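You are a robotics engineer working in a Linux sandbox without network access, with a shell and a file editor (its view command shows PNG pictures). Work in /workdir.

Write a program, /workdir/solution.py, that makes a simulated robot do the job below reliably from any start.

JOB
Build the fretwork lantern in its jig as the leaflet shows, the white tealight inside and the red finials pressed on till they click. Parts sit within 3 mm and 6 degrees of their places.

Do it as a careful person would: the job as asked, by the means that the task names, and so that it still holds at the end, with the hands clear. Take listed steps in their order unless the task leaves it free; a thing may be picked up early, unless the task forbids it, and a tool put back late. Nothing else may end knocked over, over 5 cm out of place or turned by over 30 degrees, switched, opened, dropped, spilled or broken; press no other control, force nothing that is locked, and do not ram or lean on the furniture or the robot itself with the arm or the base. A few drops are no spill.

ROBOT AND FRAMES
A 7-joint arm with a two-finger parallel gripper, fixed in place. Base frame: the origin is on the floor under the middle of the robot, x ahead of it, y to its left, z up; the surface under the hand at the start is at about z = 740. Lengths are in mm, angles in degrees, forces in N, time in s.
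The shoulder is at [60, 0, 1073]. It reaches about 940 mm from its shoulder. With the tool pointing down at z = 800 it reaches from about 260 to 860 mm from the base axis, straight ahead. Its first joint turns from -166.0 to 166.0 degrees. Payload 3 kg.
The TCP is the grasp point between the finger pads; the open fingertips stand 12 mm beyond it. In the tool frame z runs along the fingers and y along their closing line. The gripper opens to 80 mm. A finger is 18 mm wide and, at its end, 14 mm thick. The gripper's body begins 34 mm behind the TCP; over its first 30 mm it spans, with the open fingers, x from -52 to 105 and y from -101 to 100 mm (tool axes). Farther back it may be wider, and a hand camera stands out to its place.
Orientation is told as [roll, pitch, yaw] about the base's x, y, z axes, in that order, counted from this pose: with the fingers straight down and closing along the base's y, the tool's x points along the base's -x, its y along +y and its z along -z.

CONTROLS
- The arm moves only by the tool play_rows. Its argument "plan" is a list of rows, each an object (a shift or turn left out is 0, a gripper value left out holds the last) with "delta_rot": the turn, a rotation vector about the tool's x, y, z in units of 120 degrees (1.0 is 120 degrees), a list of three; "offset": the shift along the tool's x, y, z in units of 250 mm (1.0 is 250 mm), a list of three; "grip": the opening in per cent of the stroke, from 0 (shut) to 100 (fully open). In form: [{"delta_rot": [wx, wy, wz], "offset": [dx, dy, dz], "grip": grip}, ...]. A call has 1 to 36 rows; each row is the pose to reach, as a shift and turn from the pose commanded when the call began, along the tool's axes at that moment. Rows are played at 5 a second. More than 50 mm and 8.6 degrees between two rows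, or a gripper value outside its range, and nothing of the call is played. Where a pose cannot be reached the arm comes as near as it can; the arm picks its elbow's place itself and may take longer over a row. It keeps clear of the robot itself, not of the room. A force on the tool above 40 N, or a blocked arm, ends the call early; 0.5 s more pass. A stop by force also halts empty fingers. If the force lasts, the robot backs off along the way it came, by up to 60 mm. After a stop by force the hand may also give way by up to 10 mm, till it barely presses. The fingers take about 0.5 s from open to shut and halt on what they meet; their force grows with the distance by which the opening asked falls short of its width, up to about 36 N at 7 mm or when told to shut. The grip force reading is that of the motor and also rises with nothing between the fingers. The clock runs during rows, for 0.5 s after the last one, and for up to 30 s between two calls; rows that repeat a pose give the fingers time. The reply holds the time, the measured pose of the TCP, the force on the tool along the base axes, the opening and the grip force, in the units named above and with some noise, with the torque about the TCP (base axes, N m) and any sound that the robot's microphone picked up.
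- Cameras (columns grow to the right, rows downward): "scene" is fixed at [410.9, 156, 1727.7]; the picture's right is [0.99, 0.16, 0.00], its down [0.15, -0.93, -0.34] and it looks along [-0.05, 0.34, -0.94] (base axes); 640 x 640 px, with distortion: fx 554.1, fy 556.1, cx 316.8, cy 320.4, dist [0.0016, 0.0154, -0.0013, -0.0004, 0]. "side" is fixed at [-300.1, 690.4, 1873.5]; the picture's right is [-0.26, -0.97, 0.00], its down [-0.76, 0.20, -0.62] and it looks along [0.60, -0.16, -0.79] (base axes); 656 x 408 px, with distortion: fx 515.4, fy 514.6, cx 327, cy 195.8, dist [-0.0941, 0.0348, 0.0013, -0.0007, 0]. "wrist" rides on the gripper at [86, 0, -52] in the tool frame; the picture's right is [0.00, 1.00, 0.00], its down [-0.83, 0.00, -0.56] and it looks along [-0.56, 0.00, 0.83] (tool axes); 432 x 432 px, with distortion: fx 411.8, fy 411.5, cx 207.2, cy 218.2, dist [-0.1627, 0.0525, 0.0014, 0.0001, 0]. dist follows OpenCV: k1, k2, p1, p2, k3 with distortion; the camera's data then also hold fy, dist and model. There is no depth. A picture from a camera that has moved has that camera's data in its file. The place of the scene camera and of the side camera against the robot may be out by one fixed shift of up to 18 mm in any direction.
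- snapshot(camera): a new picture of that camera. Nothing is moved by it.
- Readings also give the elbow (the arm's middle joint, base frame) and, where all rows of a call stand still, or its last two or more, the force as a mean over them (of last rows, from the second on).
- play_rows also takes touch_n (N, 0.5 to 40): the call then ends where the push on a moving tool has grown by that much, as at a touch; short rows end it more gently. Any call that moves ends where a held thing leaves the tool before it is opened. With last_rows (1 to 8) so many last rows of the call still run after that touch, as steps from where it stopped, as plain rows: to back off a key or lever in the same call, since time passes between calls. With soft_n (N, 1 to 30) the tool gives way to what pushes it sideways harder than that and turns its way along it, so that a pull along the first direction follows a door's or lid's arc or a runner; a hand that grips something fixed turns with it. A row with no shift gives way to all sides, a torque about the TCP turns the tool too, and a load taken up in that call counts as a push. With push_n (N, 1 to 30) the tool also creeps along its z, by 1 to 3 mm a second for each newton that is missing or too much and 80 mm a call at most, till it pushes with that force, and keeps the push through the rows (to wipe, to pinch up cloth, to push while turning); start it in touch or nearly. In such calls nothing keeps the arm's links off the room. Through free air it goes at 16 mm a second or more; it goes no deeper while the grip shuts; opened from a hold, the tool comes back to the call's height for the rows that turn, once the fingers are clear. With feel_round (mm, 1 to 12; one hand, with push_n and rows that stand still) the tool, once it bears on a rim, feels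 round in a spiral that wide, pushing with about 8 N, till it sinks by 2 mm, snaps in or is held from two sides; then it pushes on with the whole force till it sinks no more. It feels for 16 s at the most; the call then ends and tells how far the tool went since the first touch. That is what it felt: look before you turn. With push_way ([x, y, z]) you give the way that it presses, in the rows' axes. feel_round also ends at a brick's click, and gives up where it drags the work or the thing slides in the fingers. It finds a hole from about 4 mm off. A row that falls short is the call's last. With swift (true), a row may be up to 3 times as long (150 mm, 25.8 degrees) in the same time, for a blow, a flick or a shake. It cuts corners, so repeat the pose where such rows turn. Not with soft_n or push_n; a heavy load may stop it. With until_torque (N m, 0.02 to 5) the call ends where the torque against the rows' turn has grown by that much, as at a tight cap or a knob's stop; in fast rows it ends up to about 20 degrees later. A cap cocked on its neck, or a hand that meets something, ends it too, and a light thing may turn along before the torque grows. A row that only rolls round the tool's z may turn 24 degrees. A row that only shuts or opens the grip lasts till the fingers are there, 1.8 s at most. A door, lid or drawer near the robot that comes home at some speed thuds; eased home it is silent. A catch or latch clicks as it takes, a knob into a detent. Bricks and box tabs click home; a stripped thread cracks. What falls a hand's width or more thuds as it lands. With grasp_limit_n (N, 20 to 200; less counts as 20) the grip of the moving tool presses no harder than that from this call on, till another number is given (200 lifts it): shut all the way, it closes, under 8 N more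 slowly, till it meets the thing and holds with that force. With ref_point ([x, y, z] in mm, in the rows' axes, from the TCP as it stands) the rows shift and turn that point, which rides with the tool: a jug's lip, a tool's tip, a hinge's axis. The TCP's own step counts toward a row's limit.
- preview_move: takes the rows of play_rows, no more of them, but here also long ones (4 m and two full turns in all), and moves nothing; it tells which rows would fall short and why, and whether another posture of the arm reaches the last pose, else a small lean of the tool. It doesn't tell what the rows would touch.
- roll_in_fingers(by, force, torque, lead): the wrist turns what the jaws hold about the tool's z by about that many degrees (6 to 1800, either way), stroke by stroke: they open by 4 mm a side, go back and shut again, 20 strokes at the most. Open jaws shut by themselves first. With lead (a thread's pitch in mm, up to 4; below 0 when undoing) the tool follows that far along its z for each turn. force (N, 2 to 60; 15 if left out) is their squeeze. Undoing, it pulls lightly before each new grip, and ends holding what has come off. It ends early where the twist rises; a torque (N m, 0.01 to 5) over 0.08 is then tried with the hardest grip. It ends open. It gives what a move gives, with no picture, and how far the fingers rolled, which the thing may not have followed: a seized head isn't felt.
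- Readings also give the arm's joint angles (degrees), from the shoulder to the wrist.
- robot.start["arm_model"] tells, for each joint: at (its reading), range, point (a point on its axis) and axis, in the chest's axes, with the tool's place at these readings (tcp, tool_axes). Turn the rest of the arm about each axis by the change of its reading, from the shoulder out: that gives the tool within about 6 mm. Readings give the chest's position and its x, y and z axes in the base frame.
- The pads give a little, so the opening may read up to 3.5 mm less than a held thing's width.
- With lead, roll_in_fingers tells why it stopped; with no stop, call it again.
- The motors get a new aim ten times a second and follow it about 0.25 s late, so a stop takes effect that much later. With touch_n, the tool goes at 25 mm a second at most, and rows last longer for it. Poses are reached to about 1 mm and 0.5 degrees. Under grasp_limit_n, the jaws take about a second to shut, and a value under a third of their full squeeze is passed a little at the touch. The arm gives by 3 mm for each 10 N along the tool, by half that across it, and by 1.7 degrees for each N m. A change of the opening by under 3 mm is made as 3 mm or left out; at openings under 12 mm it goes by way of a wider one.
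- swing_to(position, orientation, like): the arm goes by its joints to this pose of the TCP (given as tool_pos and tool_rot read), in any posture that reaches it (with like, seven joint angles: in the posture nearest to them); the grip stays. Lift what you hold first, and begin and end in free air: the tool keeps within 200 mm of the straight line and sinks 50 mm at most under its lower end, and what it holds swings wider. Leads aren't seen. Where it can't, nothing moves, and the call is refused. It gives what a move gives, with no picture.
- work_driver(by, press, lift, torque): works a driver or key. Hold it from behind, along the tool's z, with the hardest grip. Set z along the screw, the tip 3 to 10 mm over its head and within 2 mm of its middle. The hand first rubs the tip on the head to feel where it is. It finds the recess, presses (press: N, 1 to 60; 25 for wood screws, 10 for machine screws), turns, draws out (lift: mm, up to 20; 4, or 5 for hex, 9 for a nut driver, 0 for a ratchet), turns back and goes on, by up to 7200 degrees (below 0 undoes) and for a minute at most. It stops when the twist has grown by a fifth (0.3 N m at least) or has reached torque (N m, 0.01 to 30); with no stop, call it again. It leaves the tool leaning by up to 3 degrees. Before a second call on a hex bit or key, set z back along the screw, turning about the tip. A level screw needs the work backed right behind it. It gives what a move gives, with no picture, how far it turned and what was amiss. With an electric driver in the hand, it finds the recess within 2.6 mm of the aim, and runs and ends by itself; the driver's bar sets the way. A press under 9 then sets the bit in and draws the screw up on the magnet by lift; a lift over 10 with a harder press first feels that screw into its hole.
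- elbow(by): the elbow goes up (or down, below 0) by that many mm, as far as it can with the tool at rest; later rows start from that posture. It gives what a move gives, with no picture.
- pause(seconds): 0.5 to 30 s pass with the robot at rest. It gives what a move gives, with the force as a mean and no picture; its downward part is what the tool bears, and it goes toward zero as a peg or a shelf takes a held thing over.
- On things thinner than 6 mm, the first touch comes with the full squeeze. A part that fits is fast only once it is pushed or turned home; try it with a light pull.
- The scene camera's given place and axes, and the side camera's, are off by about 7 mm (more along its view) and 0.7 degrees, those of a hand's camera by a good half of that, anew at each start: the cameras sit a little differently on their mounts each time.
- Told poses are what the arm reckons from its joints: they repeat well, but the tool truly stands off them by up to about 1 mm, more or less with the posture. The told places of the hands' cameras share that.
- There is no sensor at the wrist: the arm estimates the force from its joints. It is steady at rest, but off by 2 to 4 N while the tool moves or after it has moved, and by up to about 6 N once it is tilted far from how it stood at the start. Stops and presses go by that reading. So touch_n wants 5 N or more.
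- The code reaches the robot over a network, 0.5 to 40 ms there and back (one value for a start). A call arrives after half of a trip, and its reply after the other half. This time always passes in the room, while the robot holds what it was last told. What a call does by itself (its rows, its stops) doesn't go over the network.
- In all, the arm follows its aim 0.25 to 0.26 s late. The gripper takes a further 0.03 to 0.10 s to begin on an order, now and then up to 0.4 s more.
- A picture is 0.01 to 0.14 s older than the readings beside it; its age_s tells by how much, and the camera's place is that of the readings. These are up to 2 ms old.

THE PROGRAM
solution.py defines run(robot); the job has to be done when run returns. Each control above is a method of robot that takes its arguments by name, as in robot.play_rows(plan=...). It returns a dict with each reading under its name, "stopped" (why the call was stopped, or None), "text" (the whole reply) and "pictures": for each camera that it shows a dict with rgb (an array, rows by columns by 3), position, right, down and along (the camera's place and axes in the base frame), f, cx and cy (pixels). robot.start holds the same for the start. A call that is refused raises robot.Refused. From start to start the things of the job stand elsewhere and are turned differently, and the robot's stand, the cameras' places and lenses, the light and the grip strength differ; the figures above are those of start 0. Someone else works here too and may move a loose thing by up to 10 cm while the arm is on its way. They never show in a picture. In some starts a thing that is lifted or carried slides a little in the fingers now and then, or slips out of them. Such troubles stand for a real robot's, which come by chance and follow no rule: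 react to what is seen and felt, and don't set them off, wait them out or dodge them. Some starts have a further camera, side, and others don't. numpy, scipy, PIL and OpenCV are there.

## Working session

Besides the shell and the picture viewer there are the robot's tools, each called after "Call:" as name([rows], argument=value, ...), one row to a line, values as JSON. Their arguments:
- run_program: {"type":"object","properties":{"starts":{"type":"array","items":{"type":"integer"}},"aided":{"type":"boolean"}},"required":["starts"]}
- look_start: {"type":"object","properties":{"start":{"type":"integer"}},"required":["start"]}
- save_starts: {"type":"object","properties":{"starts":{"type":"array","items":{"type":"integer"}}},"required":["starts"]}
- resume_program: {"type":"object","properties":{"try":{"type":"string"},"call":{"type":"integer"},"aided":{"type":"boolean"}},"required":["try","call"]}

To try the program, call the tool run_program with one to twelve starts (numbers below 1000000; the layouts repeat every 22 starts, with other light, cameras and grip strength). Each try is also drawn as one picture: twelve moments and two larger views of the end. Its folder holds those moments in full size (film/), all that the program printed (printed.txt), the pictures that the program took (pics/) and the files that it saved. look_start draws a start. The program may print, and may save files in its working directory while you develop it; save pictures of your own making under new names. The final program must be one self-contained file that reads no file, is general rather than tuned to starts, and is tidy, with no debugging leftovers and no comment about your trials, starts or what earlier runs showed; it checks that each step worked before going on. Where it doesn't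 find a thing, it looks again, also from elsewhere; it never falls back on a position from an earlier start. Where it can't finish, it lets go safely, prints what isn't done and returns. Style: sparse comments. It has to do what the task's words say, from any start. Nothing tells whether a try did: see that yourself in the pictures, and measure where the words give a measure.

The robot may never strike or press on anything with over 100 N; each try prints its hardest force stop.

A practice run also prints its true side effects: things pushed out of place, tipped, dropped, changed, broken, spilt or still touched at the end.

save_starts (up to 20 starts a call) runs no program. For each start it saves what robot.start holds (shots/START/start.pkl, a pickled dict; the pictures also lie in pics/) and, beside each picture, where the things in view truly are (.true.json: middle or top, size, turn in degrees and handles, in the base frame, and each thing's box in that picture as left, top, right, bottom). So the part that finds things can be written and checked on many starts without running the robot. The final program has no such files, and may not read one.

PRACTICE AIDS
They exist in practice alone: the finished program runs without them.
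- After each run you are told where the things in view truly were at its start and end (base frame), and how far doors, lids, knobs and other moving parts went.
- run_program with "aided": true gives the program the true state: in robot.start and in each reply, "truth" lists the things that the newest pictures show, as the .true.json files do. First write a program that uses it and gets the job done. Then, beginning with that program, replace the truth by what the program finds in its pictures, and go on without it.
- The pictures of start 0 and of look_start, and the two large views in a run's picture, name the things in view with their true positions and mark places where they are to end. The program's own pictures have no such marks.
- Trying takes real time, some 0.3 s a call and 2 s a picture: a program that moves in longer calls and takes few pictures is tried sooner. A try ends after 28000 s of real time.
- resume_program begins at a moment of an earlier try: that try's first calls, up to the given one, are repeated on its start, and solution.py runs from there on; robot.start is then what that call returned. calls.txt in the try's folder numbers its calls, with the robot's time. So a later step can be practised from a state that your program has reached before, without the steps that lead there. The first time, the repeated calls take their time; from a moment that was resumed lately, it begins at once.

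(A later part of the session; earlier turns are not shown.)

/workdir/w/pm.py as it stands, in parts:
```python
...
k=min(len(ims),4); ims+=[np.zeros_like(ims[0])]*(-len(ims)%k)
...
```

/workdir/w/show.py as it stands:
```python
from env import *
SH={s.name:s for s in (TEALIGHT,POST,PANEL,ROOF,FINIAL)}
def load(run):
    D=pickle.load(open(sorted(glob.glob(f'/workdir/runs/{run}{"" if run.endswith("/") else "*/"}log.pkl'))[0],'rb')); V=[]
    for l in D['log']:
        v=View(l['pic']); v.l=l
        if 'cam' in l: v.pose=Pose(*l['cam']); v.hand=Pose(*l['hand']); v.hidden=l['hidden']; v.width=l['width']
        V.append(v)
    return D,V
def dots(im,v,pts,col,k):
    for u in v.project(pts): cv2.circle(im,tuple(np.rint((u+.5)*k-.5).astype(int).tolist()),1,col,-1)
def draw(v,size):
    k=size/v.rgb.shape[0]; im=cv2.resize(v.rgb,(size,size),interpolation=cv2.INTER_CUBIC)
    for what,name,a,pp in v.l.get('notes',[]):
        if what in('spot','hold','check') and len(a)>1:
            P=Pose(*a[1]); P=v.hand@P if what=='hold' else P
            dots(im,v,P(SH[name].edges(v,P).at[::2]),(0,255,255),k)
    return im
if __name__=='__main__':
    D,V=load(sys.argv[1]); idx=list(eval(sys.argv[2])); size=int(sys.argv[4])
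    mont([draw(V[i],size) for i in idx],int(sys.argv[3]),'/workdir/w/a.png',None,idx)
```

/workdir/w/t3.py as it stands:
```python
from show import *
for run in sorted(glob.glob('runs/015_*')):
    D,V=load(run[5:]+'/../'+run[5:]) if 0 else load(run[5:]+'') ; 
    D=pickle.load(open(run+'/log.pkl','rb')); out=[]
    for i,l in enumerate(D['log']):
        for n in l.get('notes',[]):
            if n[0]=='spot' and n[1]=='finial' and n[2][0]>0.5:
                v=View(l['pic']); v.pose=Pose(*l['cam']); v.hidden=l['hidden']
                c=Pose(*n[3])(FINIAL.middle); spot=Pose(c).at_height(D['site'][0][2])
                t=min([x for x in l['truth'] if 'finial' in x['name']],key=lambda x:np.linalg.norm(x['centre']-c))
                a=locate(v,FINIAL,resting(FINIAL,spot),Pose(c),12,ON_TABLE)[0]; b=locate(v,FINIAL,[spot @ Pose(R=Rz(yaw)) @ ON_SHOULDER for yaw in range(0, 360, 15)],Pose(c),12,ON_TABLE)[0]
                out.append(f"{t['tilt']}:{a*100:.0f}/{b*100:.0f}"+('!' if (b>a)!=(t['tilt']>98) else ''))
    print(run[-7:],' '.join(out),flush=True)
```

View /workdir/w/m1.png

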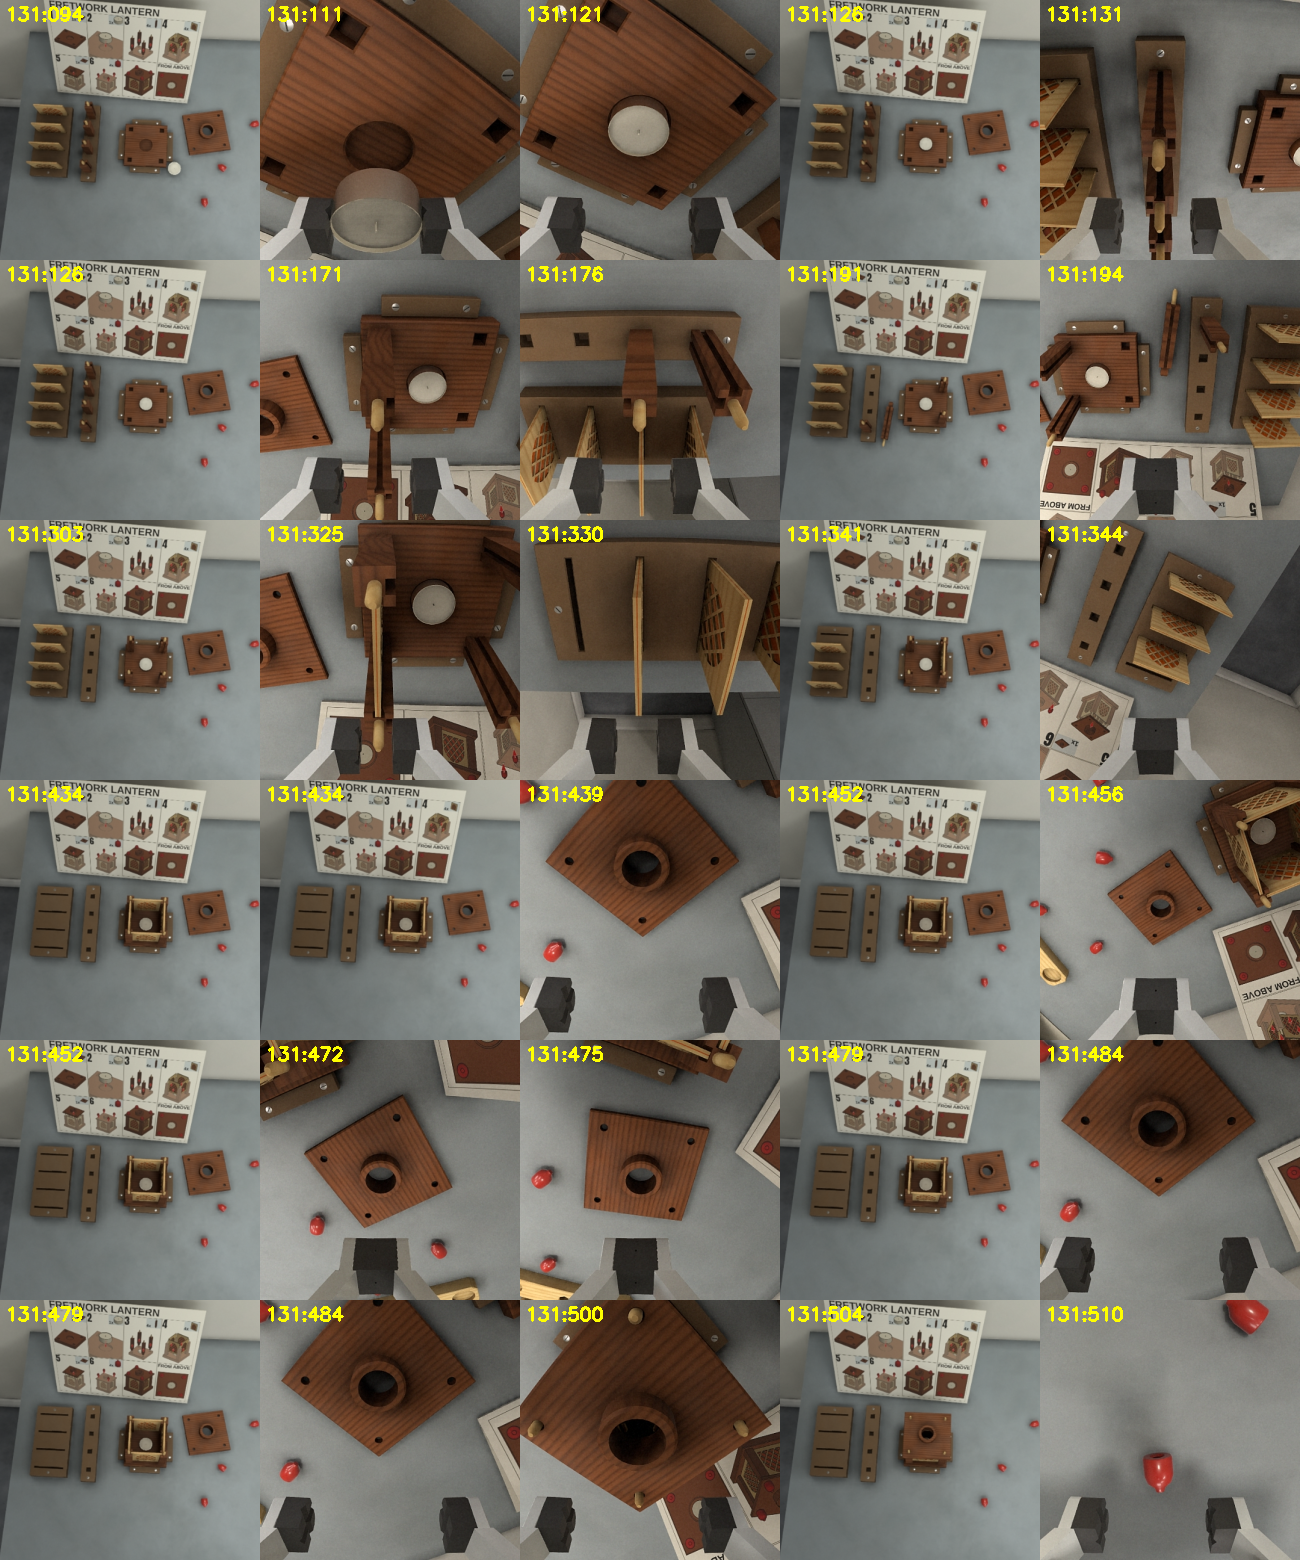

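View /workdir/w/m2.png

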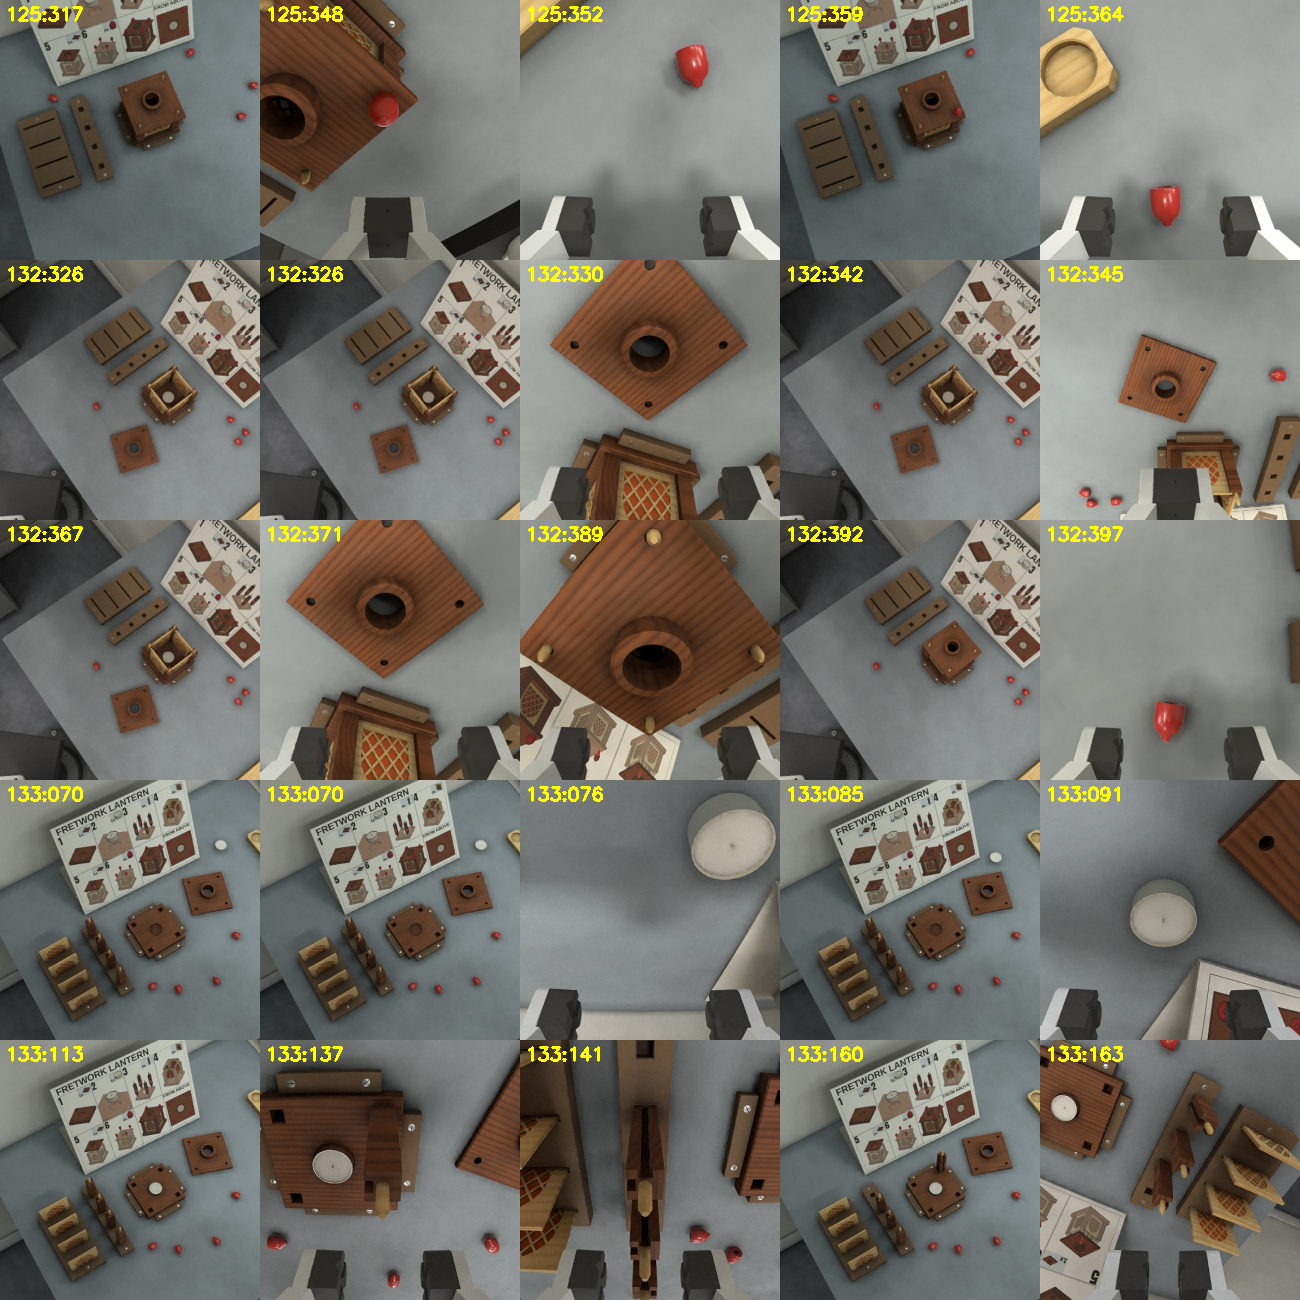

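View /workdir/w/m3.png

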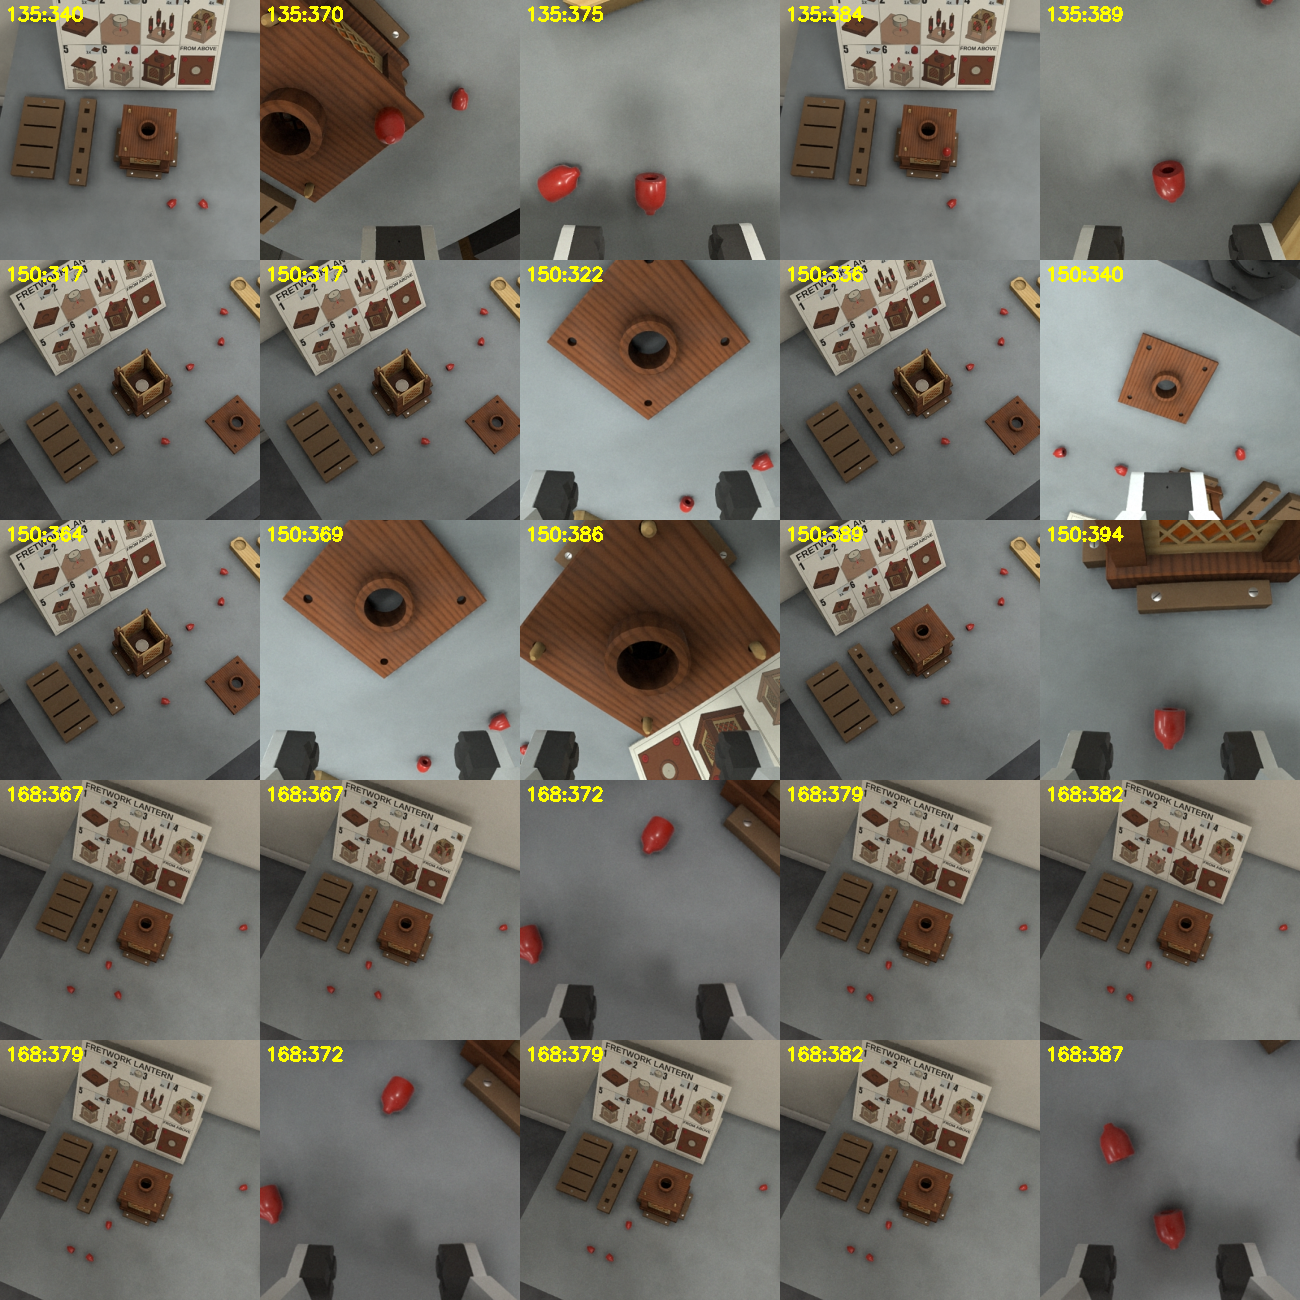

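```bash
cd /workdir && for a in "131 436 453" "132 328 343" "150 319 337" "133 138 161" "131 328 342" "135 372 385" "131 69 95" "131 174 192"; do set -- $a; echo "== $a"; awk -v a=$2 -v b=$3 '$1>=a && $1<=b {printf "%s:%s(%.1f) ", $1, substr($4,1,5), $2-p} {p=$2} END {print ""}' runs/040_start$1/calls.txt; done; echo normal; awk '$1>=369 && $1<=392 {printf "%s:%s(%.1f) ", $1, substr($4,1,5), $2-p} {p=$2} END {print ""}' runs/040_start132/calls.txt; ls runs/040_start131/pics | head -60 | tr '\n' ' '
```

```text
== 131 436 453
436:play_(1.0) 437:play_(1.3) 438:snaps(0.0) 439:play_(1.7) 440:play_(6.1) 441:play_(0.8) 442:play_(1.1) 443:play_(1.3) 444:play_(1.8) 445:swing(1.5) 446:play_(1.0) 447:play_(0.7) 448:play_(1.9) 449:play_(1.5) 450:play_(1.2) 451:play_(1.1) 452:play_(1.1) 453:play_(1.3) 
== 132 328 343
328:snaps(0.0) 329:play_(2.0) 330:play_(6.1) 331:play_(1.2) 332:play_(1.1) 333:play_(1.7) 334:swing(2.0) 335:play_(0.9) 336:play_(0.7) 337:play_(1.9) 338:play_(0.8) 339:play_(0.7) 340:play_(1.5) 341:play_(1.1) 342:play_(1.2) 343:play_(1.1) 
== 150 319 337
319:play_(1.0) 320:snaps(0.0) 321:swing(9.0) 322:swing(2.1) 323:play_(1.0) 324:snaps(0.0) 325:swing(5.8) 326:swing(1.9) 327:play_(0.9) 328:play_(1.4) 329:snaps(0.0) 330:play_(1.6) 331:play_(6.1) 332:play_(0.7) 333:play_(1.2) 334:play_(1.1) 335:play_(1.5) 336:swing(1.8) 337:play_(0.9) 
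== 133 138 161
138:snaps(0.1) 139:swing(2.8) 140:play_(0.9) 141:snaps(0.0) 142:swing(3.7) 143:play_(0.9) 144:snaps(0.0) 145:swing(12.7) 146:play_(1.0) 147:snaps(0.0) 148:swing(2.0) 149:play_(0.9) 150:snaps(0.1) 151:swing(3.1) 152:play_(0.9) 153:snaps(0.0) 154:swing(6.3) 155:play_(0.9) 156:snaps(0.1) 157:swing(19.8) 158:play_(0.9) 159:play_(1.1) 160:snaps(0.0) 161:play_(1.1) 
== 131 328 342
328:play_(1.1) 329:play_(3.1) 330:play_(0.7) 331:play_(1.1) 332:play_(1.2) 333:play_(1.7) 334:swing(2.2) 335:play_(1.7) 336:play_(0.7) 337:play_(1.9) 338:play_(0.8) 339:play_(1.5) 340:play_(4.1) 341:play_(1.1) 342:play_(1.4) 
== 135 372 385
372:play_(0.9) 373:swing(1.9) 374:play_(0.9) 375:play_(6.7) 376:play_(0.7) 377:play_(1.1) 378:snaps(0.0) 379:swing(3.7) 380:play_(1.3) 381:play_(1.1) 382:snaps(0.0) 383:play_(2.7) 384:swing(1.7) 385:swing(1.6) 
== 131 69 95
69:play_(1.1) 70:play_(0.9) 71:swing(1.1) 72:play_(1.9) 73:play_(1.3) 74:play_(0.9) 75:swing(2.8) 76:play_(0.9) 77:snaps(0.0) 78:swing(7.7) 79:swing(1.7) 80:play_(1.7) 81:play_(1.1) 82:snaps(0.0) 83:play_(1.9) 84:play_(3.1) 85:play_(0.8) 86:play_(1.5) 87:play_(1.1) 88:play_(0.9) 89:swing(1.2) 90:play_(1.0) 91:snaps(0.1) 92:play_(0.7) 93:play_(2.0) 94:play_(0.7) 95:play_(0.7) 
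== 131 174 192
174:snaps(0.1) 175:swing(3.2) 176:play_(0.9) 177:snaps(0.0) 178:swing(5.7) 179:play_(0.9) 180:snaps(0.0) 181:swing(1.7) 182:play_(0.9) 183:snaps(0.0) 184:swing(19.5) 185:play_(1.3) 186:play_(1.1) 187:snaps(0.0) 188:play_(1.4) 189:play_(3.3) 190:play_(1.1) 191:play_(1.2) 192:play_(1.3) 
normal
369:play_(1.1) 370:swing(2.0) 371:swing(1.8) 372:play_(0.9) 373:play_(6.7) 374:play_(0.7) 375:play_(0.9) 376:snaps(0.0) 377:swing(4.6) 378:play_(0.9) 379:play_(1.5) 380:snaps(0.0) 381:swing(5.3) 382:play_(1.0) 383:play_(0.9) 384:snaps(0.0) 385:play_(4.0) 386:play_(3.1) 387:play_(0.7) 388:play_(0.8) 389:play_(0.7) 390:play_(0.7) 391:play_(1.1) 392:play_(1.2) 
000_scene.json 000_scene.png 000_side.json 000_side.png 000_wrist.json 000_wrist.png 006_scene.json 006_scene.png 011_wrist.json 011_wrist.png 016_wrist.json 016_wrist.png 021_wrist.json 021_wrist.png 026_wrist.json 026_wrist.png 031_wrist.json 031_wrist.png 036_wrist.json 036_wrist.png 040_wrist.json 040_wrist.png 045_wrist.json 045_wrist.png 052_wrist.json 052_wrist.png 057_wrist.json 057_wrist.png 060_wrist.json 060_wrist.png 064_wrist.json 064_wrist.png 067_wrist.json 067_wrist.png 071_scene.json 071_scene.png 077_wrist.json 077_wrist.png 094_scene.json 094_scene.png 100_wrist.json 100_wrist.png 111_wrist.json 111_wrist.png 121_wrist.json 121_wrist.png 126_scene.json 126_scene.png 131_wrist.json 131_wrist.png 150_wrist.json 150_wrist.png 155_wrist.json 155_wrist.png 171_wrist.json 171_wrist.png 176_wrist.json 176_wrist.png 191_scene.json 191_scene.png 
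```

```bash
cd /workdir && cat dev/debug.py; cat dev/t3.py; cat w/t19.py; cat w/pm.py
```

```text
# ---- dev only
import pickle, time, traceback, sys, resource
np.set_printoptions(suppress=True, precision=2, linewidth=220)
LOG = []; B = [None]; T0 = time.time(); OUT = open('notes.txt', 'w')
def say(*a):
    print(*a, file=OUT, flush=True)
def _truth(part, near):
    t = [x for x in (LAST[0] or []) if part.shape.name in x['name']]
    return min(t, key=lambda x: np.linalg.norm(np.array(x['centre']) - near), default=None)
LAST = [None]
def rel(a, b):
    d = a.inv() @ b
    return np.r_[d.p, turn_of(d.R)]
def note(what, part=None, *a):
    b = B[0]; arm = b.arm
    if what == 'trace': return say(traceback.format_exc())
    if what == 'look':
        arm.look(); t = _truth(part, arm.pose.p) if part else None
        if t: say(f"{arm.reply['clock']:6.1f} #{len(LOG)-1} look {part.shape.name} w {arm.width}", arm.pose.inv()(t['centre']).round(1), t['tilt'])
        return
    s = f"{arm.reply['clock']:6.1f} #{len(LOG)-1} {what} {part.shape.name if part else ''}"
    if LOG: LOG[-1].setdefault('notes', []).append((what, part.shape.name if part else None, [(x.p, x.R) if isinstance(x, Pose) else x for x in a if not isinstance(x, Grasp)], (part.pose.p, part.pose.R) if part else None))
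    if what == 'spot':
        t = _truth(part, a[1](part.shape.middle))
        say(s, f'{a[0]:.2f}', 'moved', a[1].p - part.pose.p, np.round(part.pose.gap(a[1])[1], 1), 'site', b.bench.site.inv()(a[1].p), ('true', np.array(t['centre']) - a[1](part.shape.middle)) if t else '')
    elif what == 'hold':
        if a[0]: say(s, 'SLID', a[0])
    elif what == 'check':
        say(s, f'{a[0]:.2f}', a[2])
    elif what == 'grip':
        say(s, a[0], 'F', arm.reply['grasp_force'], arm.force, 'err', rel(a[1].pose, arm.pose), 'rot', np.round(arm.reply['tool_rot']), 'q', arm.q.round())
    else:
        say(s, *a, 'z', round(arm.pose.p[2], 1), 'F', arm.force, 'STOP' if arm.stopped else '')
_look, _over, _read = Arm.look, Arm.overview, Arm.read
def look(self):
    rep = self.robot.snapshot(camera='wrist'); LAST[0] = rep.get('truth')
    class R: snapshot = staticmethod(lambda camera: rep)
    robot, self.robot = self.robot, R
    try: v = _look(self)
    finally: self.robot = robot
    b = B[0]
    LOG.append(dict(pic=rep['pictures']['wrist'], truth=rep.get('truth'), cam=(v.pose.p, v.pose.R), hand=(v.hand.p, v.hand.R), told=(v.told.p, v.told.R), joints=v.joints, width=self.width, hidden=v.hidden.copy(),
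                    held=b.held.shape.name if b.held else None, hold=(b.hold.p, b.hold.R) if b.held else None, clock=self.reply['clock']))
    return v
def overview(self, camera='scene'):
    rep = self.robot.snapshot(camera=camera); LAST[0] = rep.get('truth')
    LOG.append(dict(pic=rep['pictures'][camera], truth=rep.get('truth'), scene=True, clock=self.reply['clock']))
    return View(rep['pictures'][camera])
KEYS = {'heard', 'mean force', "joints allow a turn about the tool's z of", 'stopped', 'text', 'clock', 'tool_pos', 'tool_rot', 'contact_force', 'wrist_torque', 'width', 'grasp_force', 'joint angles', 'elbow', 'chest position', 'chest axes', 'pictures', 'arm_model', 'truth', 'taken', 'stops so far'}
def read(self, reply):
    _read(self, reply)
    extra = {k: v for k, v in reply.items() if k not in KEYS and not k.startswith('stopped in')}
    if extra or reply.get('heard') or (self.stopped and 'as much as was asked' not in str(self.stopped)): say(f"{reply['clock']:6.1f}    >>", str(self.stopped)[:90], extra, reply.get('heard'), 'z', round(self.pose.p[2], 1), 'F', self.force, 'w', self.width)
Arm.look, Arm.overview, Arm.read = look, overview, read
_init, _cal = Mover.__init__, Mover.calibrate
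def init(self, robot):
    B[0] = self; _init(self, robot)
def calibrate(self):
    _cal(self); say('mount', rel(MOUNT, self.arm.mount), 'je', self.arm.joint_error, 'site', self.bench.site.p, round(self.bench.site.yaw, 2), 'base', rel(self.bench.site, self.bench.base))
Mover.__init__, Mover.calibrate = init, calibrate
_run = run
def run(robot):
    try: _run(robot)
    except Exception: say(traceback.format_exc()); print(traceback.format_exc()[-600:])
    b = B[0]
    print('clock', b.arm.reply['clock'], 'real', round(time.time() - T0), 'MB', resource.getrusage(0).ru_maxrss // 1000)
    pickle.dump(dict(log=LOG, site=(b.bench.site.p, b.bench.site.R) if b.bench else None, base=(b.bench.base.p, b.bench.base.R) if b.bench else None), open('log.pkl', 'wb'))
_look_for = Builder.look_for
def look_for(self, shape, near, overview, *g):
    n0 = len(LOG)
    for t in LAST[0] or []:
        if shape.name in t['name'] and all(np.linalg.norm(p.middle - t['centre']) > 8 for p in self.bench.parts): say('   true', t['name'], self.bench.site.inv()(t['centre']).round(), t['tilt'], round(wrap(t['yaw'] - self.bench.site.yaw)))
    b = self.bench
    LOG[-1].setdefault('hunts', []).append(dict(shape=shape.name, near=near, first=n0, eye=(b.eye.p, b.eye.R), leaflet=(b.leaflet.p, b.leaflet.R), others=[(o.pose.p, o.pose.R, o.half) for o in b.others],
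        parts=[(p.shape.name, p.pose.p, p.pose.R, p.slack, p.built) for p in b.parts]))
    h = LOG[-1]['hunts'][-1]
    found = _look_for(self, shape, near, overview, *g); pose = found and found.pose
    h['last'] = len(LOG)
    if pose:
        t = _truth(Part(shape, pose, 0), pose(shape.middle))
        if t: say('   FOUND err', np.array(t['centre']) - pose(shape.middle), 'tilt', t['tilt'], round(np.degrees(np.arccos(pose.R[2, 2])), 1))
    return found
Builder.look_for = look_for
def _run(robot):
    b = Builder(robot)
    try:
        b.persist(b.begin)
        while b.progress < UPTO: b.persist(b.advance)
    except Trouble as e:
        say('TROUBLE', b.progress, e); print('TROUBLE', b.progress, e)
    b.let_go(); b.stand_aside()
UPTO = 2
_play = Arm.play
def play(self, poses, grip=None, **o):
    r = _play(self, poses, grip, **o)
    if np.linalg.norm(self.force) > 9: say(f"{self.reply['clock']:6.1f}    force", self.force, 'at', B[0].bench.site.inv()(self.pose.p), 'aim', B[0].bench.site.inv()(poses[-1].p), 'w', self.width, o)
    return r
Arm.play = play
import glob,re,collections
# unaided runs: a 'let go' right after a swing = lost in carry. Pattern: grip,lift,swing..., 1.9 s rest, release, raise, swing, move, scene look
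by=collections.defaultdict(list)
for d in sorted(glob.glob('/workdir/runs/0[23]*_start*')):
    s=int(d.split('start')[1]); r=int(d.split('/')[-1][:3])
    if s<22: continue
    C=[];t0=0
    for l in open(d+'/calls.txt'):
        m=re.match(r'(\d+) ([\d.]+) s (\w+)',l)
        if m: C.append((m[3],float(m[2])-t0,float(m[2]))); t0=float(m[2])
    ev=[round(C[i][2]) for i in range(3,len(C)-3) if C[i][0]=='swing_to' and C[i+1][0]=='play_rows' and 1.75<C[i+1][1]<2.05 and 1.15<C[i+2][1]<1.55 and C[i+2][0]=='play_rows' and C[i-1][0]!='snapshot' and C[i-2][0]!='snapshot']
    by[s%22].append(f'{s}:{ev if ev else "-"}')
for k in sorted(by): print(k,' '.join(by[k]))
import cv2,sys,numpy as np,glob
run=sys.argv[1]; size=int(sys.argv[3]) if len(sys.argv)>3 else 300; ims=[]
for n in sys.argv[2].split(','):
    f=glob.glob(f'/workdir/runs/{run}/pics/{int(n):03d}_*.png')[0]; im=cv2.resize(cv2.imread(f),(size,size),interpolation=cv2.INTER_AREA)
    cv2.putText(im,n,(5,20),0,0.7,(0,255,255),2); ims.append(im)
k=min(len(ims),4); ims+=[np.zeros_like(ims[0])]*(-len(ims)%k)
cv2.imwrite('/workdir/w/m.png',np.vstack([np.hstack(ims[i:i+k]) for i in range(0,len(ims),k)]))
```

```bash
cd /workdir && for s in 131 132 150 133 135; do echo == $s; grep snapshot runs/040_start$s/calls.txt | cut -d' ' -f1 | tr '\n' ' '; echo; ls runs/040_start$s/pics/*.png | xargs -n1 basename | sed 's/_wrist.png//; s/_scene.png/S/; s/_side.png/D/' | tr '\n' ' '; echo; wc -l runs/040_start$s/calls.txt; done; ls -la --time-style=full-iso runs/040_start131 runs/040_start131/pics | head -30
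```

```text
== 131
5 9 13 17 21 25 29 33 37 42 46 49 52 55 58 63 77 82 91 100 104 108 125 129 144 148 162 165 168 171 174 177 180 183 187 204 224 228 243 247 263 266 270 287 292 302 305 308 311 314 317 320 323 327 344 349 365 370 387 390 395 407 411 414 417 420 423 426 429 433 438 454 457 463 475 491 495 505 523 527 537 552 556 574 585 600 
000S 000D 000 006S 011 016 021 026 031 036 040 045 052 057 060 064 067 071S 077 094S 100 111 121 126S 131 150 155 171 176 191S 194 197 201 205 208 211 214 219 237 259 263 279 283 300 303S 307 325 330 341S 344 347 350 354 357 360 363 368 386 391 408 413 431 434S 439 452S 456 459 462 465 469 472 475 479S 484 500 504S 510 522 539 543 553 572 576 586 602 606 624 636 651 
603 runs/040_start131/calls.txt
== 132
5 9 13 17 21 26 30 35 40 44 47 50 53 56 61 68 76 80 84 105 123 127 145 149 164 168 183 186 191 210 214 232 237 262 266 282 285 289 300 303 306 309 312 315 318 321 324 328 345 348 353 362 376 380 384 408 417 434 438 455 468 482 486 504 513 529 
000S 000D 000 006S 011 016 021 026 032 037 043 049 054 057 061 064 068S 075 083 093 098S 103 128 148 153 173 177 194 198 215 218S 223 245 250 269 274 301 306 323 326S 330 342S 345 348 351 354 358 361 364 367S 371 389 392S 397 408 422 426 431 455 465 483 487 504 518 532 537 555 565 581 
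532 runs/040_start132/calls.txt
== 150
4 8 12 16 20 24 28 32 37 42 46 49 52 55 58 62 71 76 83 87 92 110 124 128 145 149 163 167 185 188 192 211 216 231 236 255 260 277 280 285 298 302 305 308 311 314 317 320 324 329 345 348 353 362 376 381 390 404 408 421 436 440 455 471 
000S 000D 000 004S 009 014 019 024 028 033 038 044 051 056 059 063 066 070S 075 086 092 100 104S 110 132 148 152 171 176 191 196 215 218S 222 243 248 264 270 290 296 314 317S 322 336S 340 343 346 350 353 356 359 364S 369 386 389S 394 404 418 424 433 448 452 465 481 485 501 518 
474 runs/040_start150/calls.txt
== 133
5 9 13 17 21 25 29 33 37 42 46 49 52 55 58 63 70 75 83 90 94 98 114 118 135 138 141 144 147 150 153 156 160 176 180 197 201 218 221 225 245 250 267 272 291 296 316 319 324 345 348 353 364 378 382 390 404 408 420 436 440 455 464 480 
000S 000D 000 006S 011 016 021 026 030 035 040 045 051 056 059 063 066 070S 076 085S 091 101 109 113S 118 137 141 160S 163 166 170 174 177 180 184 189 206 210 229 233 251 255S 259 280 286 304 309 329 334 356 359S 364 386 389S 394 406 420 425 433 448 452 465 481 485 501 510 527 
483 runs/040_start133/calls.txt
== 135
4 8 12 16 20 24 28 32 37 42 46 49 52 55 58 63 75 83 87 91 106 120 124 139 143 157 161 179 182 187 204 209 226 231 248 253 273 276 281 299 302 307 315 330 334 343 348 354 364 378 382 388 411 423 437 441 457 466 482 
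000S 000D 000 004S 009 014 019 024 029 033 038 044 050 055 058 062 065 069S 075 090 099 104S 109 127 143 148 165 169 185 190 209 212S 217 236 241 260 265 283 289 310 313S 318 337 340S 345 355 370 375 384S 389 395 406 421 425 431 455 468 482 486 503 513 529 
485 runs/040_start135/calls.txt
runs/040_start131:
total 964
drwxr-xr-x   4 agent agent   4096 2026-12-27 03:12:35.562733537 +0000 .
drwxr-xr-x 219 agent agent  12288 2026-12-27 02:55:16.390780205 +0000 ..
-rw-r--r--   1 agent agent  12886 1970-01-01 00:00:00.000000000 +0000 calls.txt
drwxr-xr-x   2 agent agent   4096 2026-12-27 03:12:34.698733576 +0000 film
-rw-r--r--   1 agent agent 846891 1970-01-01 00:00:00.000000000 +0000 film.png
drwxr-xr-x   2 agent agent  12288 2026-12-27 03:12:14.198357846 +0000 pics
-rw-r--r--   1 agent agent      0 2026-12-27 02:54:56.950781078 +0000 printed.txt
-rw-r--r--   1 agent agent  86587 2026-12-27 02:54:56.520211273 +0000 solution.py

runs/040_start131/pics:
total 26764
drwxr-xr-x 2 agent agent  12288 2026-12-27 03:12:14.198357846 +0000 .
drwxr-xr-x 4 agent agent   4096 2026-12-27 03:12:35.562733537 +0000 ..
-rw-r--r-- 1 agent agent    276 1970-01-01 00:00:00.000000000 +0000 000_scene.json
-rw-r--r-- 1 agent agent 441332 1970-01-01 00:00:00.000000000 +0000 000_scene.png
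-rw-r--r-- 1 agent agent    275 1970-01-01 00:00:00.000000000 +0000 000_side.json
-rw-r--r-- 1 agent agent 388425 1970-01-01 00:00:00.000000000 +0000 000_side.png
-rw-r--r-- 1 agent agent    273 1970-01-01 00:00:00.000000000 +0000 000_wrist.json
-rw-r--r-- 1 agent agent 275848 1970-01-01 00:00:00.000000000 +0000 000_wrist.png
-rw-r--r-- 1 agent agent    276 1970-01-01 00:00:00.000000000 +0000 006_scene.json
-rw-r--r-- 1 agent agent 426847 1970-01-01 00:00:00.000000000 +0000 006_scene.png
-rw-r--r-- 1 agent agent    277 1970-01-01 00:00:00.000000000 +0000 011_wrist.json
-rw-r--r-- 1 agent agent 278973 1970-01-01 00:00:00.000000000 +0000 011_wrist.png
-rw-r--r-- 1 agent agent    274 1970-01-01 00:00:00.000000000 +0000 016_wrist.json
-rw-r--r-- 1 agent agent 281432 1970-01-01 00:00:00.000000000 +0000 016_wrist.png
-rw-r--r-- 1 agent agent    278 1970-01-01 00:00:00.000000000 +0000 021_wrist.json
-rw-r--r-- 1 agent agent 284597 1970-01-01 00:00:00.000000000 +0000 021_wrist.png
-rw-r--r-- 1 agent agent    277 1970-01-01 00:00:00.000000000 +0000 026_wrist.json
```

```bash
cd /workdir && cat > w/t22.py <<'EOF'
import glob,re,sys
def seq(run,a,b):
    d=f'/workdir/runs/{run}'; C=[];t0=0
    for l in open(d+'/calls.txt'):
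        m=re.match(r'(\d+) ([\d.]+) s (\w+)',l)
        if m: C.append((int(m[1]),m[3],float(m[2])-t0)); t0=float(m[2])
    P=[int(f.split('/')[-1][:3]) for f in sorted(glob.glob(d+'/pics/*.png'))]; P=[p for p in P if p]
    S=[c[0] for c in C if c[1]=='snapshot']; M=dict(zip(P,S))
    print(run,a,b,'calls',M[a],M[b],' '.join(f'{k[0]}{t:.1f}' for n,k,t in C if M[a]<n<M[b]))
for s,a,b in eval(sys.argv[2]): seq(f'{sys.argv[1]}_start{s}',a,b)
EOF
python3 w/t22.py 040 "[(131,77,94),(131,176,191),(131,330,341),(131,439,452),(131,484,500),(132,330,342),(132,371,389),(150,322,336),(150,369,386),(133,141,160),(133,76,85),(135,375,384),(125,352,359),(168,372,379)]"; python3 w/pm.py 040_start135 340,375,384,389 400
```

```text
040_start131 77 94 calls 63 77 p1.7 p3.1 p0.7 p0.7 p1.4 p1.1 p0.9 s1.1 p1.9 p1.3 p0.9 s2.8 p0.9
040_start131 176 191 calls 148 162 p1.1 p3.1 p0.8 p0.7 p0.7 p1.1 p1.2 s3.1 p1.9 p1.4 p0.7 s2.3 p1.0
040_start131 330 341 calls 292 302 p1.2 p3.1 p1.1 p1.2 p1.9 p1.4 p0.7 s2.5 p1.0
040_start131 439 452 calls 395 407 p1.9 p6.1 p0.7 p1.2 p1.5 p1.9 p1.3 p0.9 s2.1 s2.5 p1.7
040_start131 484 500 calls 438 454 p1.7 p6.1 p0.8 p1.1 p1.3 p1.8 s1.5 p1.0 p0.7 p1.9 p1.5 p1.2 p1.1 p1.1 p1.3
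040_start132 330 342 calls 289 300 p1.6 p6.2 p1.1 p1.1 p1.4 p1.9 p1.3 p0.8 s2.7 p0.9
040_start132 371 389 calls 328 345 p2.0 p6.1 p1.2 p1.1 p1.7 s2.0 p0.9 p0.7 p1.9 p0.8 p0.7 p1.5 p1.1 p1.2 p1.1 p1.3
040_start150 322 336 calls 285 298 p1.8 p6.1 p0.8 p1.1 p1.2 p1.6 p1.9 p1.4 p0.7 s2.0 s2.7 p0.9
040_start150 369 386 calls 329 345 p1.6 p6.1 p0.7 p1.2 p1.1 p1.5 s1.8 p0.9 p0.8 p1.9 p1.5 p1.2 p1.1 p1.6 p1.3
040_start133 141 160 calls 118 135 p1.1 p3.1 p0.7 p0.7 p0.7 p1.1 p1.1 p2.0 s0.8 p0.9 p2.7 p1.1 p1.3 p0.7 s4.7 p0.9
040_start133 76 85 calls 63 70 p1.5 p1.4 p0.9 s2.8 s2.7 p0.9
040_start135 375 384 calls 334 343 p2.6 p3.1 p1.1 p1.3 p1.2 s2.6 s1.9 p1.7
040_start125 352 359 calls 311 318 p1.7 p1.3 p0.9 s2.6 s1.9 p1.6
040_start168 372 379 calls 331 338 p1.8 p1.3 p0.9 s1.9 s1.6 p0.9
```

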